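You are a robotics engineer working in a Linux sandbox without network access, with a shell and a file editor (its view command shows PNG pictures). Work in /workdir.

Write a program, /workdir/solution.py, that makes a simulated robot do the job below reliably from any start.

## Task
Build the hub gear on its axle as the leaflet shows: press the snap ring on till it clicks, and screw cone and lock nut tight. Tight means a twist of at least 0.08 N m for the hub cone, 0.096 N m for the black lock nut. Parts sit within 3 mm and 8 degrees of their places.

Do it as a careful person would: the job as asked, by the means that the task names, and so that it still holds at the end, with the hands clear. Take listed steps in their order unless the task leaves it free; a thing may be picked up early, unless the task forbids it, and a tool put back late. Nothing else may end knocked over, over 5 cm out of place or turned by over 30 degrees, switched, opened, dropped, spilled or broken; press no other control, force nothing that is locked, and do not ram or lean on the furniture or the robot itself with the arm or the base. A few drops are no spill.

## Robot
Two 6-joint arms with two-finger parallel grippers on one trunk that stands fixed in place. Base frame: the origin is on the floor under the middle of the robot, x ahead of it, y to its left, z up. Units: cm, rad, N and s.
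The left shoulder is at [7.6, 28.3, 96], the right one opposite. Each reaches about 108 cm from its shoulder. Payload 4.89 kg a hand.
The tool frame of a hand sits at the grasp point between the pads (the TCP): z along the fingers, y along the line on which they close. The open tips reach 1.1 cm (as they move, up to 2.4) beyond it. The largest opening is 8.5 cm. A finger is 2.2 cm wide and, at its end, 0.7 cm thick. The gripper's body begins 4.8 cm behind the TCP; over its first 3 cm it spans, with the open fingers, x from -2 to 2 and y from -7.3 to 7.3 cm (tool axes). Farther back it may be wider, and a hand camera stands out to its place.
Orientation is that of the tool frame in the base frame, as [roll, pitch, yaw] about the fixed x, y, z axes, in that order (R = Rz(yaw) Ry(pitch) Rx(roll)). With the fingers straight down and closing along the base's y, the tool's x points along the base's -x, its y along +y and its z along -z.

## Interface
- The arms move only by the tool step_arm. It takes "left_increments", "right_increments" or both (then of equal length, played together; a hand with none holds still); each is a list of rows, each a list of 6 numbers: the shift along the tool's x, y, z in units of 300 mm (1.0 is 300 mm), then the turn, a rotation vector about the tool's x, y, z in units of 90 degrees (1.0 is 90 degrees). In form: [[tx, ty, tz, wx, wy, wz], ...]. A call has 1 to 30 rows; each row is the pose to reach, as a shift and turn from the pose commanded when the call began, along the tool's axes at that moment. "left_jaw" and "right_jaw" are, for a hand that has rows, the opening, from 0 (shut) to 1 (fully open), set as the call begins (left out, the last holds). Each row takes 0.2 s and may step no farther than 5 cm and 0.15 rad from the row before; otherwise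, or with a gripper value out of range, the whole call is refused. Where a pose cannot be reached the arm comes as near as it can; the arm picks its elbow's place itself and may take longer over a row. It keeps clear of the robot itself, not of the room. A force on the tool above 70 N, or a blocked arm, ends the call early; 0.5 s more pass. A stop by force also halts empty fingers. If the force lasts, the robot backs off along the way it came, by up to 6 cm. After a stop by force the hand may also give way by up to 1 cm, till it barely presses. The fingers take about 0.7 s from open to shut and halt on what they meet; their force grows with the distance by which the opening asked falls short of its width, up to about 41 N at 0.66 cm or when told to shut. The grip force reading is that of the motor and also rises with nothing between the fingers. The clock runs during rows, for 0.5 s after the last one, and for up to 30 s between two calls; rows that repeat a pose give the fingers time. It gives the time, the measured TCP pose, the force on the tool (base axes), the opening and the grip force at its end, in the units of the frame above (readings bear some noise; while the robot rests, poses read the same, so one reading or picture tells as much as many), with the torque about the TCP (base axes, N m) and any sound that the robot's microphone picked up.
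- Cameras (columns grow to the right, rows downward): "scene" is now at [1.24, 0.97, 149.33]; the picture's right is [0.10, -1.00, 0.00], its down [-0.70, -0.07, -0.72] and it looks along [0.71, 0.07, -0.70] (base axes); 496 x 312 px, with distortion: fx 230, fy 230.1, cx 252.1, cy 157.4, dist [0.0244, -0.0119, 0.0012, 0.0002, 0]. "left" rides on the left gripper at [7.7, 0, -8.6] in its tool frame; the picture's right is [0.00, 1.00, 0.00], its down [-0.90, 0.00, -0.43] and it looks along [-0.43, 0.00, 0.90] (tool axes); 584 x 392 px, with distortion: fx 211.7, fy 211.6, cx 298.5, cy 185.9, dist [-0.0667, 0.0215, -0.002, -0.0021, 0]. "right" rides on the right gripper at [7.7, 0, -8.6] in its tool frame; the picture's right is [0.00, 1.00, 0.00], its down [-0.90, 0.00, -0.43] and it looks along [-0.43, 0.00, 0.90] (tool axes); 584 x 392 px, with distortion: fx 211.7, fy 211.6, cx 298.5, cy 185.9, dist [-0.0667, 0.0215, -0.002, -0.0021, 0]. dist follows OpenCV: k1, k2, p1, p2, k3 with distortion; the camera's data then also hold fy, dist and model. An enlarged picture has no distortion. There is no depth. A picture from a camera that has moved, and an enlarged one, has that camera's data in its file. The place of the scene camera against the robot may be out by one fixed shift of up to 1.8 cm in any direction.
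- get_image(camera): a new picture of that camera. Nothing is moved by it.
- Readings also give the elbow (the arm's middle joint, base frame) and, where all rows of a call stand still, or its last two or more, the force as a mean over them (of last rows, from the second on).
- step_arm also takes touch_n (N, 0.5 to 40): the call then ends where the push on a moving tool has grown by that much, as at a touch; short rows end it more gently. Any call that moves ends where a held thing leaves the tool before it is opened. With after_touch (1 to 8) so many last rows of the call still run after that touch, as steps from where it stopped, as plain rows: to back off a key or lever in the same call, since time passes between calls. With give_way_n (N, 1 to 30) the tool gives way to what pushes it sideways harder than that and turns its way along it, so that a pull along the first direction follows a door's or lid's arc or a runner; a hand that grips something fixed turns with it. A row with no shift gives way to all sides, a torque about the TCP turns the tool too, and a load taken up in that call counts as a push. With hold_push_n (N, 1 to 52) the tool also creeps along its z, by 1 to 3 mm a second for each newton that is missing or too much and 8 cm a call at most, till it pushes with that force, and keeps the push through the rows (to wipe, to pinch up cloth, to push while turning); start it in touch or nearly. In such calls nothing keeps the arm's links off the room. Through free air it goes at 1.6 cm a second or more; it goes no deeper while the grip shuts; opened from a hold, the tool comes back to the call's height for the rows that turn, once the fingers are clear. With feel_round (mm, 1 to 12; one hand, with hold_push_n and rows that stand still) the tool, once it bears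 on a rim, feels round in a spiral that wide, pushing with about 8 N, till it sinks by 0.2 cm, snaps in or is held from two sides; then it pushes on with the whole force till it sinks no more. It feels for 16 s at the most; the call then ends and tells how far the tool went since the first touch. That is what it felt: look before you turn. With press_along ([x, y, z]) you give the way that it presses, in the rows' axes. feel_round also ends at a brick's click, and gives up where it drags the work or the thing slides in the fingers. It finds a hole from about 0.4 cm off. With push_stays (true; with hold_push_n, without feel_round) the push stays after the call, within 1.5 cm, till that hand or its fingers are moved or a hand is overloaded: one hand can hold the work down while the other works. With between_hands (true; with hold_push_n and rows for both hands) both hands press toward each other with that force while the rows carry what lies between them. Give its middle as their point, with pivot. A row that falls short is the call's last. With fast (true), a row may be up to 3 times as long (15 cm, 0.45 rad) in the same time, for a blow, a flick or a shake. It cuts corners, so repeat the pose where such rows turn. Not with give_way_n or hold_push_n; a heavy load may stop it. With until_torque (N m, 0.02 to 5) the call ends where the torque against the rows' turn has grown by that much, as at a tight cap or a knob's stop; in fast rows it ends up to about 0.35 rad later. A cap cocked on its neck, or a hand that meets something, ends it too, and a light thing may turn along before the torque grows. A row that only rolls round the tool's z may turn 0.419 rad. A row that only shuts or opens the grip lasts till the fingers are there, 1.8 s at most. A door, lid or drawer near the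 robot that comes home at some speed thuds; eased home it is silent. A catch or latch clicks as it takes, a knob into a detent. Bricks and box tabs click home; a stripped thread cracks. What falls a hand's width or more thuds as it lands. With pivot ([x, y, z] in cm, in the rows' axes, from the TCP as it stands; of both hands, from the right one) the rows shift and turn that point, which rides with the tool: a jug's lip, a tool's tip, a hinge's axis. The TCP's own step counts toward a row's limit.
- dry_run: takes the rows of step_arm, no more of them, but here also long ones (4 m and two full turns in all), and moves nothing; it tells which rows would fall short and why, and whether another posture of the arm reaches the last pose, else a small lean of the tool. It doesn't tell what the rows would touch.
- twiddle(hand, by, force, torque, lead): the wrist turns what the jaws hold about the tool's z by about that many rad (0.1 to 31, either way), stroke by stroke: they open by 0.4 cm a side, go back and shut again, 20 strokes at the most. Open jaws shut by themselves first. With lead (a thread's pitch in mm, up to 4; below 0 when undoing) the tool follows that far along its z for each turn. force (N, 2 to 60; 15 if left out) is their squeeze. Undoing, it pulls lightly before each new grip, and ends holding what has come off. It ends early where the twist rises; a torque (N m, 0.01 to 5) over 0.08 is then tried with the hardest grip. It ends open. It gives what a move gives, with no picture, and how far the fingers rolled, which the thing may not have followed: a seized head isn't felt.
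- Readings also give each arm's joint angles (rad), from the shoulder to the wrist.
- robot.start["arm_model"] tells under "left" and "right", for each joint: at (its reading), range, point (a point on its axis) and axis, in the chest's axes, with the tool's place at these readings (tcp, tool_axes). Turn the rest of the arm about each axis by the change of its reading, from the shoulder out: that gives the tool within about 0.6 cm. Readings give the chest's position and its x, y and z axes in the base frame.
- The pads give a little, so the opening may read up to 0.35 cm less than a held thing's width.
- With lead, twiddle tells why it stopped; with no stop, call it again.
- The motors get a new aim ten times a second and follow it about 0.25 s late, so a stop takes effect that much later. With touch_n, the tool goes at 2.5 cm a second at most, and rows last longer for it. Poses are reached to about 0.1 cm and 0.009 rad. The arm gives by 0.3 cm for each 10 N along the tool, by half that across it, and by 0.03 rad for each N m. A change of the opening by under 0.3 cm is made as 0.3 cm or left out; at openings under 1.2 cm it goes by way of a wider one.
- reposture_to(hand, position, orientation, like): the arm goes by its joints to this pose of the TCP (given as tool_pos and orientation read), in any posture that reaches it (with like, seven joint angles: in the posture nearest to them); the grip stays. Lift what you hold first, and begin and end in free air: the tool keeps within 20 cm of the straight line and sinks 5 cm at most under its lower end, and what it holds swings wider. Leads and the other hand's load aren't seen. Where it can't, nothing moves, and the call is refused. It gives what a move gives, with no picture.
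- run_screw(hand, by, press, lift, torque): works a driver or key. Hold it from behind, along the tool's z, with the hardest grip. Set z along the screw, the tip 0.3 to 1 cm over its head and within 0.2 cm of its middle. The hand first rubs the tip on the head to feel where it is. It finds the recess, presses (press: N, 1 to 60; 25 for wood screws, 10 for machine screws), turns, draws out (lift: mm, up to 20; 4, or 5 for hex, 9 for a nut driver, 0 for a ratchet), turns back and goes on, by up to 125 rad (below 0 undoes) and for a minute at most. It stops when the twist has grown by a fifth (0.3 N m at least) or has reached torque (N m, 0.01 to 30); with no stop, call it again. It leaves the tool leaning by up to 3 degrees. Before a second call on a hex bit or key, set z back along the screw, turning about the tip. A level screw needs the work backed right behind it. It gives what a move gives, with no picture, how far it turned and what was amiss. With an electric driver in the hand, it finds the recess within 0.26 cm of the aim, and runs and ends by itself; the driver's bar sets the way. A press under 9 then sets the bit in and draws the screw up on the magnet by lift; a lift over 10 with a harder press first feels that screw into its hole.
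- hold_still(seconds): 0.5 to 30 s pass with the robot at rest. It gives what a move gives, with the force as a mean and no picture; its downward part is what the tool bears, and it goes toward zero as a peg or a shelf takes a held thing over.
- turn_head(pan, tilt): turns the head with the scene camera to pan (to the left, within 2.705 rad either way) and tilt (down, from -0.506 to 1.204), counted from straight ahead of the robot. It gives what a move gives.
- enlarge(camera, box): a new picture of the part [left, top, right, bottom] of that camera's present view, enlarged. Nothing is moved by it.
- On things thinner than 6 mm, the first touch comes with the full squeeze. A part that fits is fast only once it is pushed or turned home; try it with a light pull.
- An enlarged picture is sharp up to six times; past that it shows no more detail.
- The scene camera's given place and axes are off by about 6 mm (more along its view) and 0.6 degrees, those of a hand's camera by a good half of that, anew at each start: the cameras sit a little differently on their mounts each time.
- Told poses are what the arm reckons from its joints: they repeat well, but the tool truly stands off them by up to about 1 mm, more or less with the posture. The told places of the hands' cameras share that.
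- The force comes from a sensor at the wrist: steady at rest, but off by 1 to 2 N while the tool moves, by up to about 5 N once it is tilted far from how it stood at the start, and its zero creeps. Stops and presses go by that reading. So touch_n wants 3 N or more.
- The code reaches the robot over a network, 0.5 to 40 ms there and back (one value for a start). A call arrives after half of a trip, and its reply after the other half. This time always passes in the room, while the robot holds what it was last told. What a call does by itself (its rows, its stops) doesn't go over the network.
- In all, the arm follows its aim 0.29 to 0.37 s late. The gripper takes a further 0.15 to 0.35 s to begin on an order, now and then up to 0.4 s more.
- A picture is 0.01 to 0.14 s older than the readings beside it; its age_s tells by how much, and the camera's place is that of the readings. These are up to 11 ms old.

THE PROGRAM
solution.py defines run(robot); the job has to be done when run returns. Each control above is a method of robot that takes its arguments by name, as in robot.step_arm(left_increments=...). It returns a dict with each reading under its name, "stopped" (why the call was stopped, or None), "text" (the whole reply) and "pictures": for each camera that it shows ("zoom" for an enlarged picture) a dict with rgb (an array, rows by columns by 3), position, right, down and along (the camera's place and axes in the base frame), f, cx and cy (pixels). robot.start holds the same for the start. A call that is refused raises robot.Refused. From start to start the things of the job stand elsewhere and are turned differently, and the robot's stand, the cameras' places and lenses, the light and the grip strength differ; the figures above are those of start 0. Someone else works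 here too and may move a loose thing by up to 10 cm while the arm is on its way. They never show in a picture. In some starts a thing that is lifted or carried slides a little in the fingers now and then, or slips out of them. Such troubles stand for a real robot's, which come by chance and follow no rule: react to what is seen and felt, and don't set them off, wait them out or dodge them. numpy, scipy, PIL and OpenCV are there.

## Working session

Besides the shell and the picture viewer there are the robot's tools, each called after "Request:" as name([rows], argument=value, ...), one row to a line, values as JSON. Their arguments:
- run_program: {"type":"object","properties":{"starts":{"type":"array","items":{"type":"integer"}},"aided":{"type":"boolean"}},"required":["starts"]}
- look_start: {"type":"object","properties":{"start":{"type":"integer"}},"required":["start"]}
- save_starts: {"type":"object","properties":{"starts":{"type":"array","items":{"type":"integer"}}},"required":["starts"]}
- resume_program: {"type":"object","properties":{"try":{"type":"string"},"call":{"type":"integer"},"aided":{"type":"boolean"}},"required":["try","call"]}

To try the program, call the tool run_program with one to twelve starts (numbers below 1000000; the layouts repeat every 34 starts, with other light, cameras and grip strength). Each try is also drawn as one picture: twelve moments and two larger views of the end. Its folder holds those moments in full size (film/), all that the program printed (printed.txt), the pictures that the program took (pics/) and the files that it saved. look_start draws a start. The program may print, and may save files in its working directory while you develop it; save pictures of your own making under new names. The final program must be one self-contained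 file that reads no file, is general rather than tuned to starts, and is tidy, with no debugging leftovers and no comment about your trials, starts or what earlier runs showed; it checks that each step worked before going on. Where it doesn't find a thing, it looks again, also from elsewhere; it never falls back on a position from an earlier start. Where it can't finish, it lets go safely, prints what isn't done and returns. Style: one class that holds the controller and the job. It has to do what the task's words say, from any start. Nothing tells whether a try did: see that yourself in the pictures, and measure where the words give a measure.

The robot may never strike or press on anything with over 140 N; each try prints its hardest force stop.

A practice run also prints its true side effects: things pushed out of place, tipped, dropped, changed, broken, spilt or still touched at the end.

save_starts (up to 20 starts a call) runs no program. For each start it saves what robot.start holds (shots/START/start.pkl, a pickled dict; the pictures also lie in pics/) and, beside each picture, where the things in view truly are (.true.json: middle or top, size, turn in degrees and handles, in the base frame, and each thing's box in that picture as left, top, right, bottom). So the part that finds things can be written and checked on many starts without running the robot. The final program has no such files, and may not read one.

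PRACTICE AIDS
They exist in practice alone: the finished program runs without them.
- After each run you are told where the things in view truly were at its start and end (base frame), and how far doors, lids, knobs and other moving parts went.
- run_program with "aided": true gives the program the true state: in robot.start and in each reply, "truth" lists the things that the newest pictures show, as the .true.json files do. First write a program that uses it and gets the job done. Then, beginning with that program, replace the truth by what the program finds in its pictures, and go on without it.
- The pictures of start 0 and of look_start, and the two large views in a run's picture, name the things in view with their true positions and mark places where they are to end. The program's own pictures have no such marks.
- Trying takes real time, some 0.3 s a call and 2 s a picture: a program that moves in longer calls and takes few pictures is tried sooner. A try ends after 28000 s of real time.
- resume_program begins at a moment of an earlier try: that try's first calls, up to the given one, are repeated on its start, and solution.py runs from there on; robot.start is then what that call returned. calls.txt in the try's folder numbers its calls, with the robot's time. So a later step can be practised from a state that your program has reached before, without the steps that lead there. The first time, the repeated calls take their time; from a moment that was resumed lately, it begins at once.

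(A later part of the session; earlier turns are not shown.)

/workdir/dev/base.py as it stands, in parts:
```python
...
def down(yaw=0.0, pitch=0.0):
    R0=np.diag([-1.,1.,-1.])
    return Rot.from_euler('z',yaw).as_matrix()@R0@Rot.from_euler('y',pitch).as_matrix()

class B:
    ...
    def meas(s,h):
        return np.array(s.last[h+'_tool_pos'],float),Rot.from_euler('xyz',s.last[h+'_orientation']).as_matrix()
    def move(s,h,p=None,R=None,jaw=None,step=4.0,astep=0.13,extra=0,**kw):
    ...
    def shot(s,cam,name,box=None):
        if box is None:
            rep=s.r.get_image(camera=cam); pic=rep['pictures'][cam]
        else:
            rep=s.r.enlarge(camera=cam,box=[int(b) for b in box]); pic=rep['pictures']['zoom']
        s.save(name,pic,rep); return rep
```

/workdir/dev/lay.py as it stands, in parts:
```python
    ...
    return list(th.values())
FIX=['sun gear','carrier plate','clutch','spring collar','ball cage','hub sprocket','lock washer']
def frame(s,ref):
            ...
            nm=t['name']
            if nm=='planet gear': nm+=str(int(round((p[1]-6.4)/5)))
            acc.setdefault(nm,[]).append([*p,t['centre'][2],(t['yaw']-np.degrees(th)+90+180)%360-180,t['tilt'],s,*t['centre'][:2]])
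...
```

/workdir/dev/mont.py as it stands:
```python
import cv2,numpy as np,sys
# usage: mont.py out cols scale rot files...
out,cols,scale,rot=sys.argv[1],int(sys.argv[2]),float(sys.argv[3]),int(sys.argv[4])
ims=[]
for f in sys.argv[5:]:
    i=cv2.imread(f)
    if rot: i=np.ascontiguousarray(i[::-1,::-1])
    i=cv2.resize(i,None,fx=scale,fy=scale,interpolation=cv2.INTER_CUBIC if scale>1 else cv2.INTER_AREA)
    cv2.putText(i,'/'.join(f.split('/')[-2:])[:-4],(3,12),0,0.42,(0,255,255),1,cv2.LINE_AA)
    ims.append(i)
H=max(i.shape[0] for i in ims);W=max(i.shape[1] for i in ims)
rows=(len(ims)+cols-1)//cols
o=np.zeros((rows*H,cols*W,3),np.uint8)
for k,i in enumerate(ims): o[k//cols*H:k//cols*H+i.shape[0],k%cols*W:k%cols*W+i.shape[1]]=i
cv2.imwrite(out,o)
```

```bash
cd /workdir; cat >> dev/base.py <<'E'
    def camera(s,h):
        if not hasattr(s,'mount'):
            s.mount={}
            for k in('left','right'):
                st=s.r.start; pic=st['pictures'][k]
                R=Rot.from_euler('xyz',st[k+'_orientation']).as_matrix()
                s.mount[k]=(R.T@(pic['position']-st[k+'_tool_pos']),R.T@np.array([pic['right'],pic['down'],pic['along']]).T)
        p,R=s.meas(h); t,C=s.mount[h]
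        return p+R@t,R@C
    def zoom(s,h,name,X,rad):
        c,C=s.camera(h); pic=s.r.start['pictures'][h]
        q=C.T@(np.array(X)-c)
        uv=cv2.projectPoints(q[None],np.zeros(3),np.zeros(3),np.array([[pic['f'],0,pic['cx']],[0,pic['fy'],pic['cy']],[0,0,1]]),np.array(pic['dist']))[0].ravel()
        hh=max(392/12,pic['f']*rad/q[2]); ww=hh*584/392
        u=np.clip(uv[0],ww,584-ww); v=np.clip(uv[1],hh,392-hh)
        return s.shot(h,name,[u-ww,v-hh,u+ww,v+hh])
E
cat dev/base.py > solution.py; cat >> solution.py <<'E'
def run(robot):
    b=B(robot)
    T={t['name']:t for t in robot.start['truth']}
    o=np.array([74.2,0.6]);th=np.radians(-5.8);Rb=np.array([[np.cos(th),-np.sin(th)],[np.sin(th),np.cos(th)]])
    W=lambda x,y,z:np.r_[o+Rb@[x,y],z]
    P={k:(np.array(t['centre']),t['size'][0]/2+0.8) for k,t in T.items()}
    P['snap ring']=(W(-1.3,-22.5,76.2),3.5); P['nut']=(W(-6.7,-30,75.8),1.6); P['conepeg']=(W(0,-30,75.8),2)
    b.move('right',[50,-50,105],down())
    def views(h,k):
        X,r=P[k]; n=k.replace(' ','_')
        near=np.linalg.norm(X[:2]-W(5,-2,0)[:2])<16
        z=92 if near else 83
        b.move(h,[*b.P[h][:2],max(b.P[h][2],z)])
        b.move(h,[X[0]+7.7,X[1],max(z,b.P[h][2])],down())
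        if b.P[h][2]>z+.1: b.move(h,[X[0]+7.7,X[1],z],down())
        b.zoom(h,n+'_a',X,r)
        b.move(h,[X[0]-5,X[1],z],down()); b.zoom(h,n+'_b',X,r)
        b.move(h,[min(X[0]-14,62),X[1],84],down(0,-0.5)); b.zoom(h,n+'_c',X,r)
        b.move(h,[min(X[0]-14,62),X[1],92],down())
    for k in ['gear ring','spring collar','clutch spring','sun gear','clutch','planet gear','carrier plate','planet carrier']: views('left',k)
    A=W(5,-2,83)
    b.move('left',[A[0]-14,A[1],87],down(0,-0.7)); b.shot('left','axle_w'); b.zoom('left','axle_c',A,7); b.zoom('left','axle_d',A+[0,0,3.5],2);  b.zoom('left','axle_e',A+[0,0,-4],2)
    b.move('left',[A[0]-14,A[1],95],down())
    b.move('left',[A[0]+7.7,A[1],93],down()); b.zoom('left','axle_a',A,5)
    b.move('left',[A[0]-5,A[1],93],down()); b.zoom('left','axle_b',A,7)
    X=P['clutch'][0]
    for i,(yaw,pit) in enumerate([(0,0),(1.4,0),(2.8,0),(2.8,.6),(1.4,0.3),(0,-.4),(-1.4,0),(-2.6,0.5)]):
        R=down(yaw,pit)
        b.move('left',X+[0,0,1]-R[:,2]*13,R); b.shot('left','cal%d'%i); b.zoom('left','calz%d'%i,X,9)
    b.move('left',[62,14,100],down(0))
    b.move('right',[55,-15,98],down(np.pi/2-0.3,-1.0)); b.shot('right','grip'); b.zoom('right','gripz',[62,14,106],12)
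    b.move('left',[50,50,105],down())
    b.move('right',[55,-15,98],down())
    for k in ['ball ring','hub sprocket','ball cage','snap ring','lock washer','nut','conepeg','driver']: views('right',k)
    b.move('right',[75,-22,100],down()); b.shot('right','over')
E
```

```text
(no output)
```

Request:
run_program(starts=[18], aided=true)

```text
start 18: the program ran to its end; ended at 188 s after 184 calls; force stops 0; side effects: none; picture: runs/004_start18/film.png
truly, at the start (base frame, cm): planet carrier middle [64.3, 0.0, 76.6], turned -89.0 degrees; sun gear middle [83.6, 15.2, 76.1], turned -96.0 degrees; planet gear middle [68.3, 7.6, 76.1], turned -96.0 degrees; planet gear middle [68.8, 12.6, 76.1], turned -96.0 degrees; planet gear middle [69.3, 17.6, 76.1], turned -96.0 degrees; planet gear middle [69.8, 22.6, 76.1], turned -96.0 degrees; carrier plate middle [74.9, 9.0, 76.4], turned -96.0 degrees; gear ring middle [83.1, 24.3, 76.3], turned -96.0 degrees; clutch middle [76.2, 16.2, 76.2], turned -96.0 degrees; clutch spring middle [91.9, 25.2, 74.7], turned 171.0 degrees; spring collar middle [73.0, 27.6, 76.2], turned -96.0 degrees; ball ring middle [79.8, -12.1, 75.9], turned -96.0 degrees; ball cage middle [79.3, -20.9, 76.3], turned -96.0 degrees; driver middle [82.4, -30.1, 76.3], turned -16.0 degrees; hub sprocket middle [69.6, -12.3, 76.1], turned -96.0 degrees; lock washer middle [64.1, -23.1, 76.2], turned -96.0 degrees
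truly, at the end (base frame, cm): planet carrier middle [64.3, 0.0, 76.6], turned -89.0 degrees; sun gear middle [83.6, 15.2, 76.1], turned -96.0 degrees; planet gear middle [68.3, 7.6, 76.1], turned -96.0 degrees; planet gear middle [68.8, 12.6, 76.1], turned -96.0 degrees; planet gear middle [69.3, 17.6, 76.1], turned -96.0 degrees; planet gear middle [69.8, 22.6, 76.1], turned -96.0 degrees; carrier plate middle [74.9, 9.0, 76.4], turned -96.0 degrees; gear ring middle [83.1, 24.3, 76.3], turned -96.0 degrees; clutch middle [76.2, 16.2, 76.2], turned -96.0 degrees; clutch spring middle [91.9, 25.2, 74.7], turned 171.0 degrees; spring collar middle [73.0, 27.6, 76.2], turned -96.0 degrees; ball ring middle [79.8, -12.1, 75.9], turned -96.0 degrees; ball cage middle [79.3, -20.9, 76.3], turned -96.0 degrees; driver middle [82.4, -30.1, 76.3], turned -16.0 degrees; hub sprocket middle [69.6, -12.3, 76.1], turned -96.0 degrees; lock washer middle [64.1, -23.1, 76.2], turned -96.0 degrees
```

```bash
cd /workdir; R=runs/004_start18; f=""; for k in gear_ring spring_collar clutch_spring sun_gear clutch planet_gear carrier_plate planet_carrier; do f="$f $R/${k}_a.png $R/${k}_b.png $R/${k}_c.png"; done; python3 dev/mont.py pics/m.png 3 1 1 $(echo $f | cut -d' ' -f1-12);  python3 dev/mont.py pics/m2.png 3 1 1 $(echo $f | cut -d' ' -f13-24)
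```

```text
(no output)
```

View /workdir/pics/m.png

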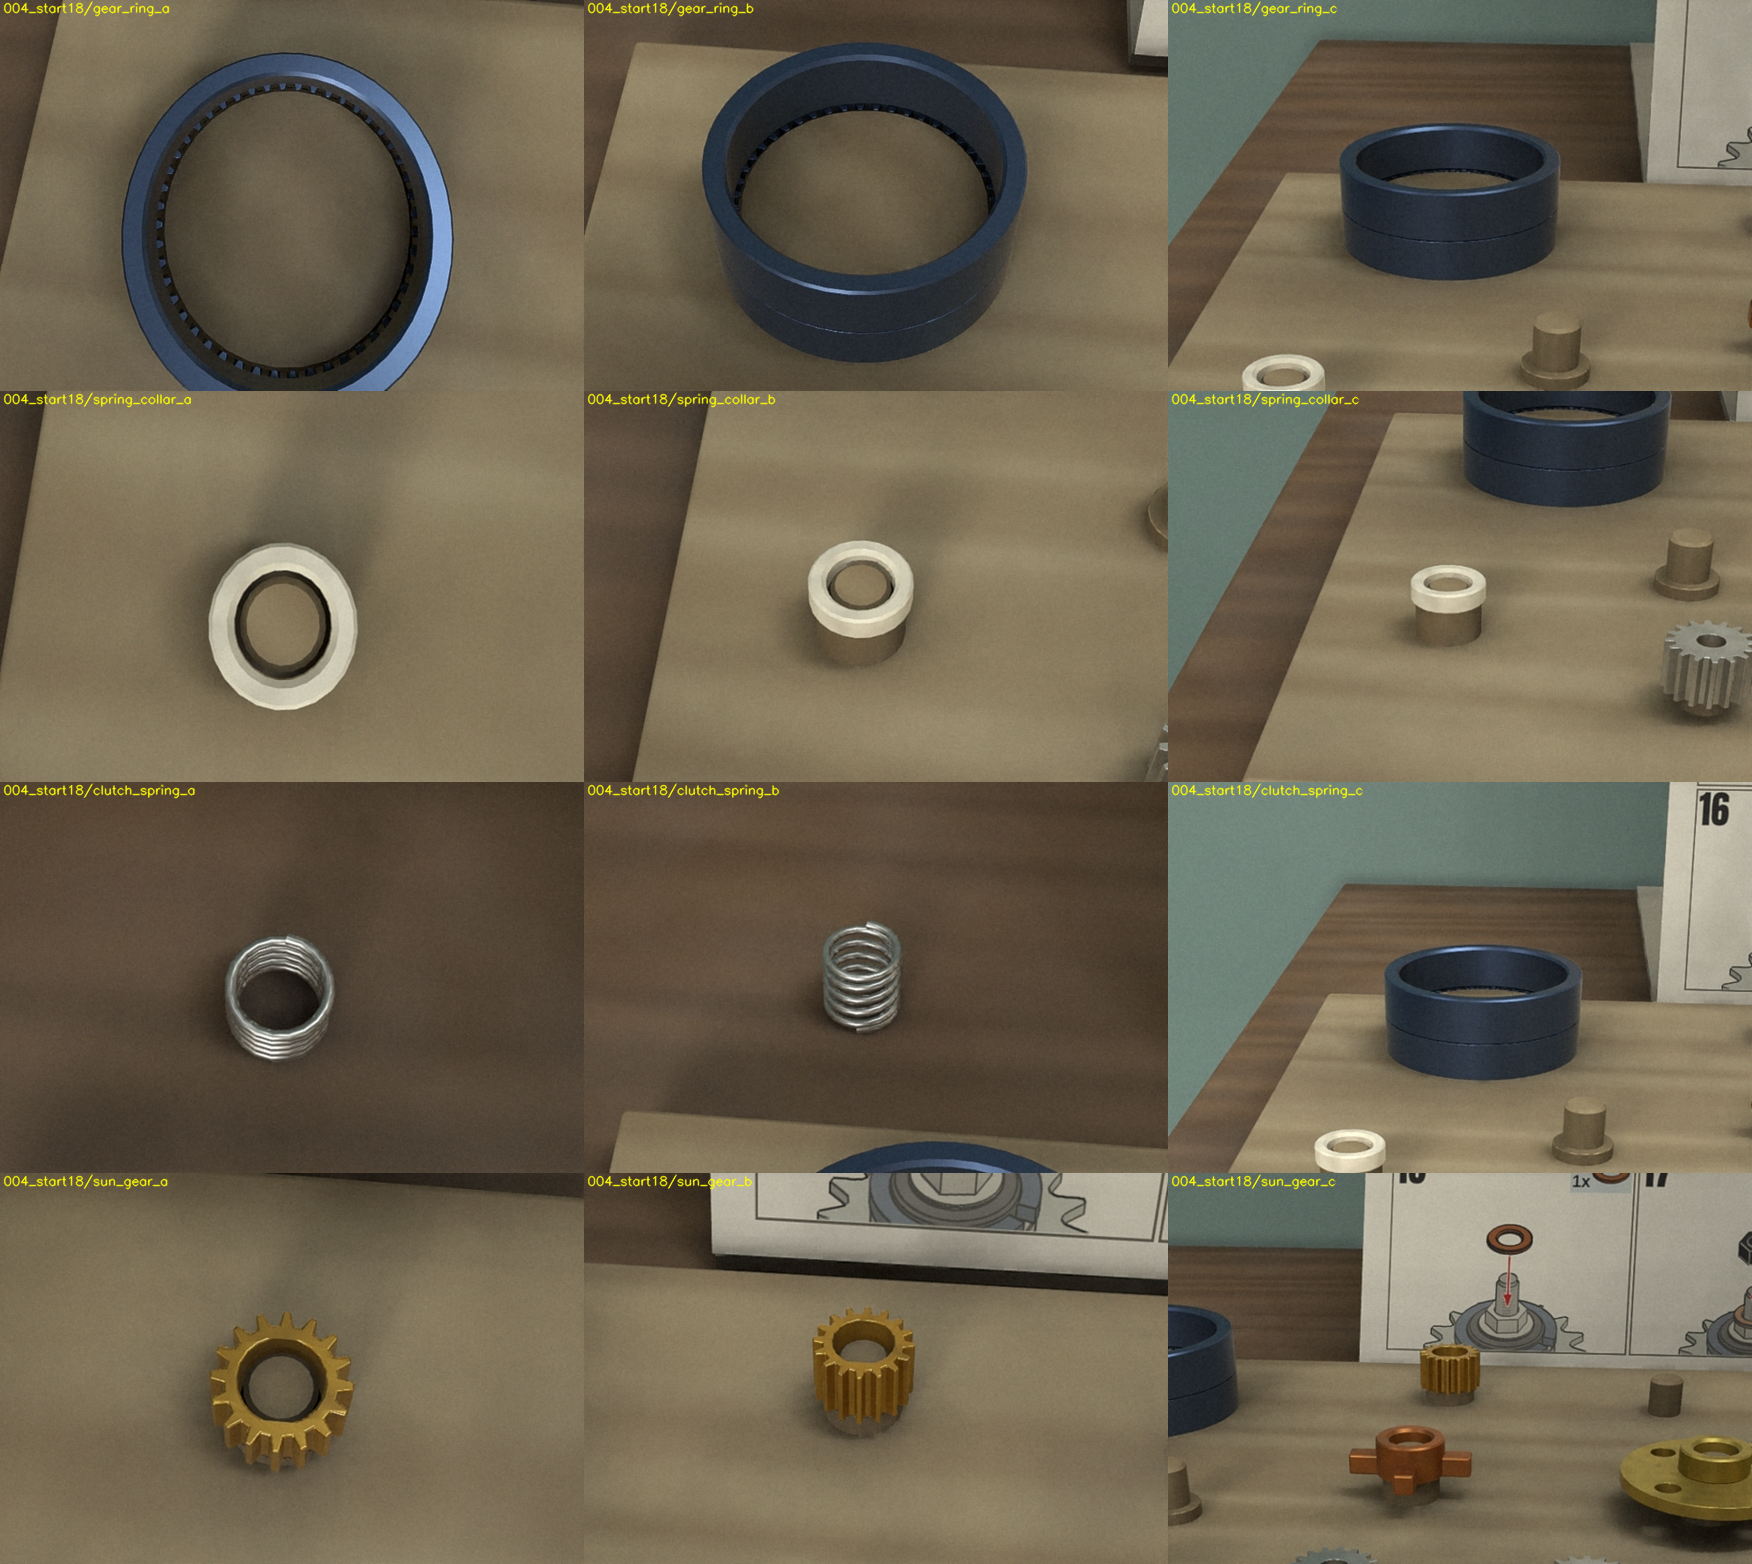

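View /workdir/pics/m2.png

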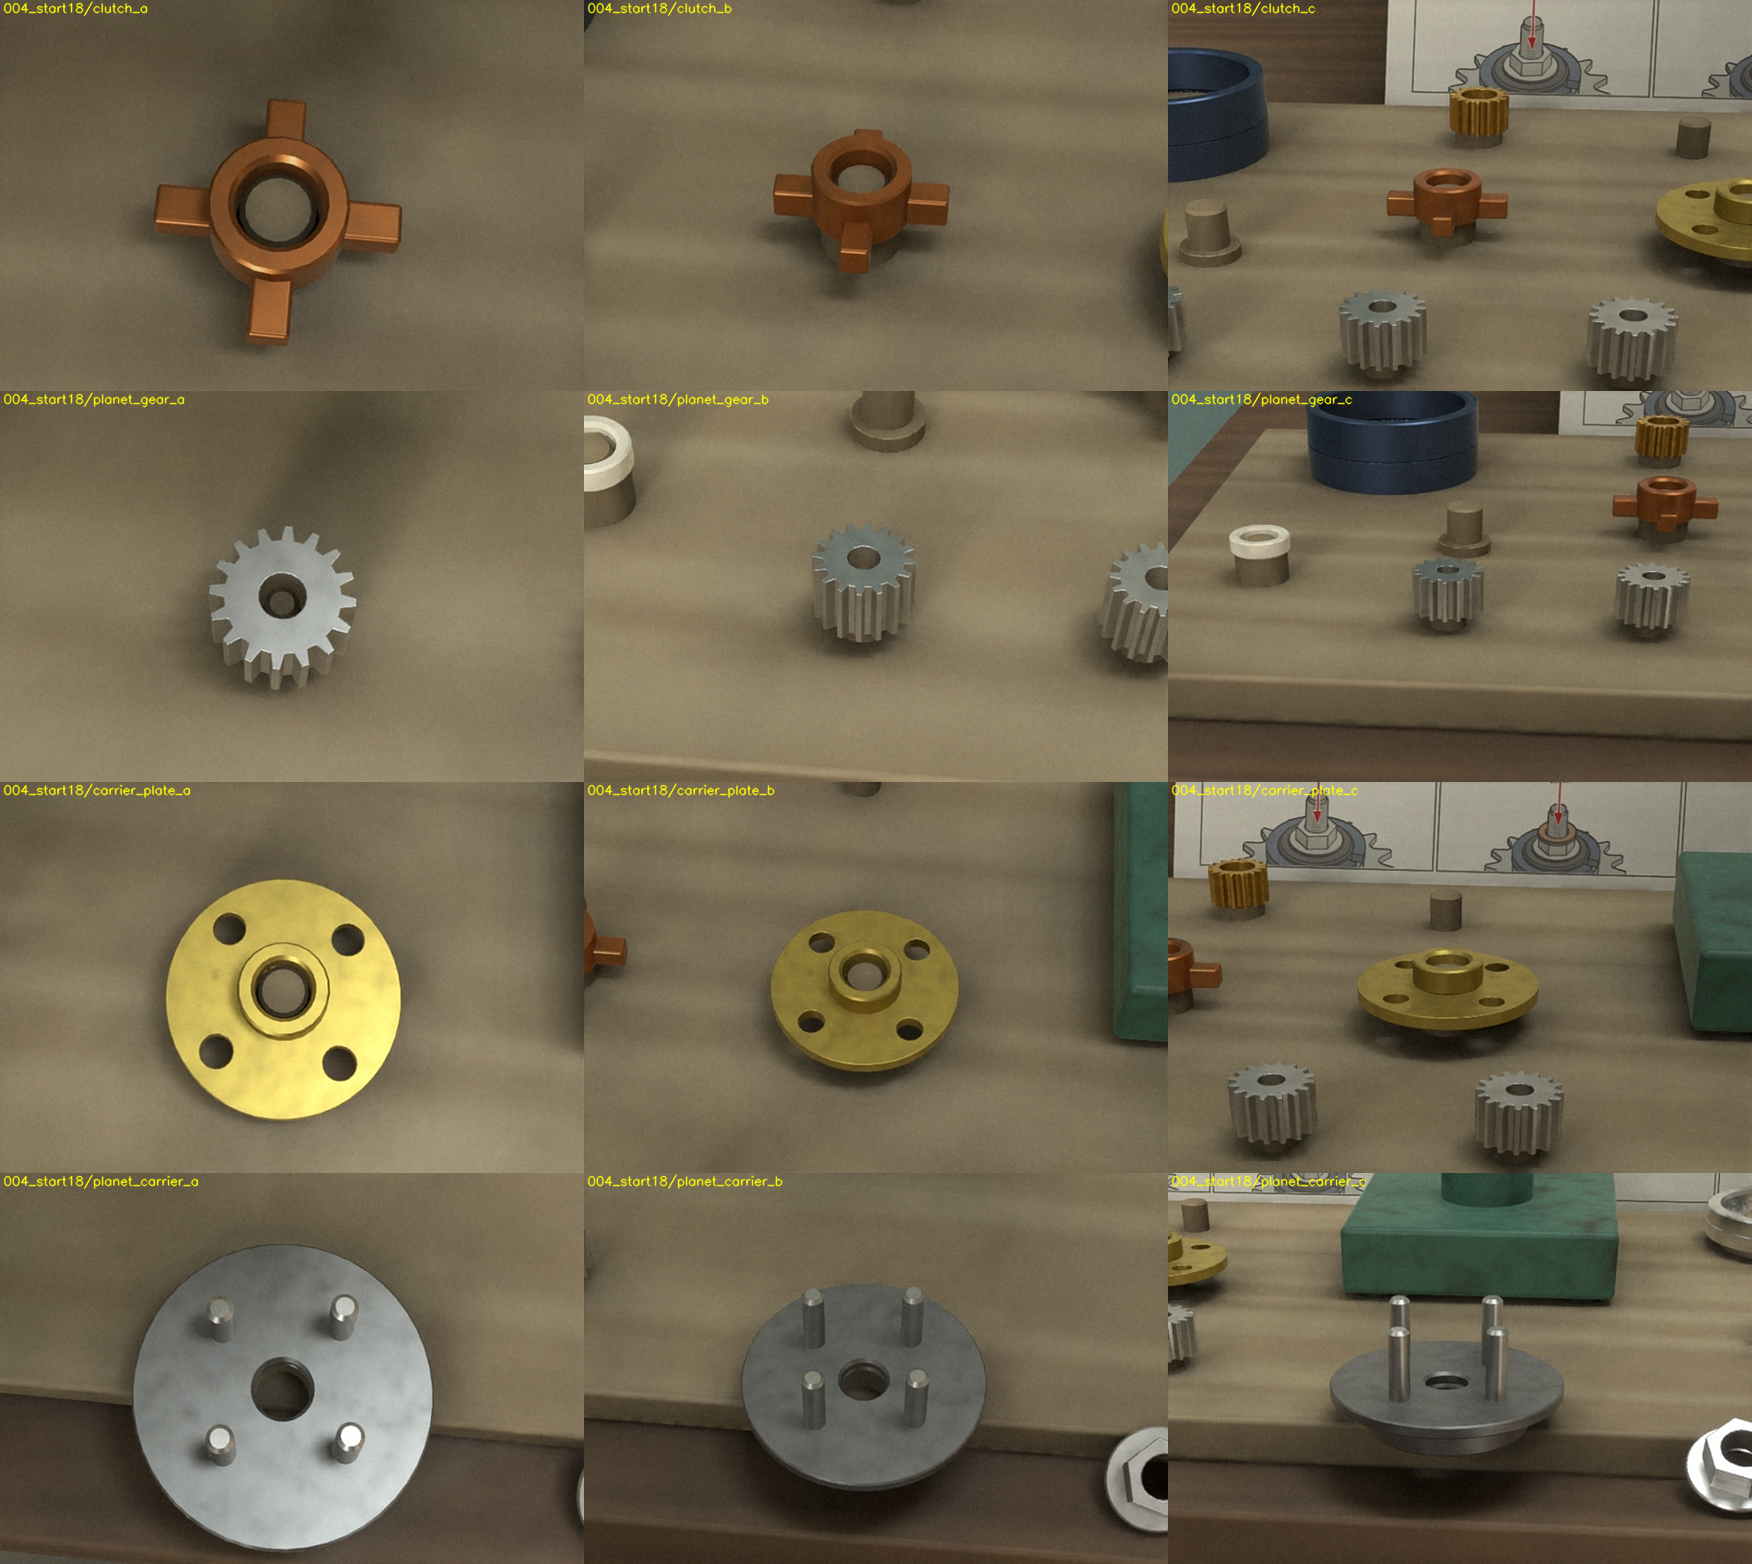

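```bash
cd /workdir; R=runs/004_start18; f=""; for k in ball_ring hub_sprocket ball_cage snap_ring lock_washer nut driver; do f="$f $R/${k}_a.png $R/${k}_b.png $R/${k}_c.png"; done; python3 dev/mont.py pics/m.png 3 1 1 $(echo $f | cut -d' ' -f1-15);  python3 dev/mont.py pics/m2.png 3 1 1 $(echo $f | cut -d' ' -f16-21) $R/axle_[abcde].png $R/grip.png $R/gripz.png $R/over.png $R/cal3.png
```

```text
(no output)
```

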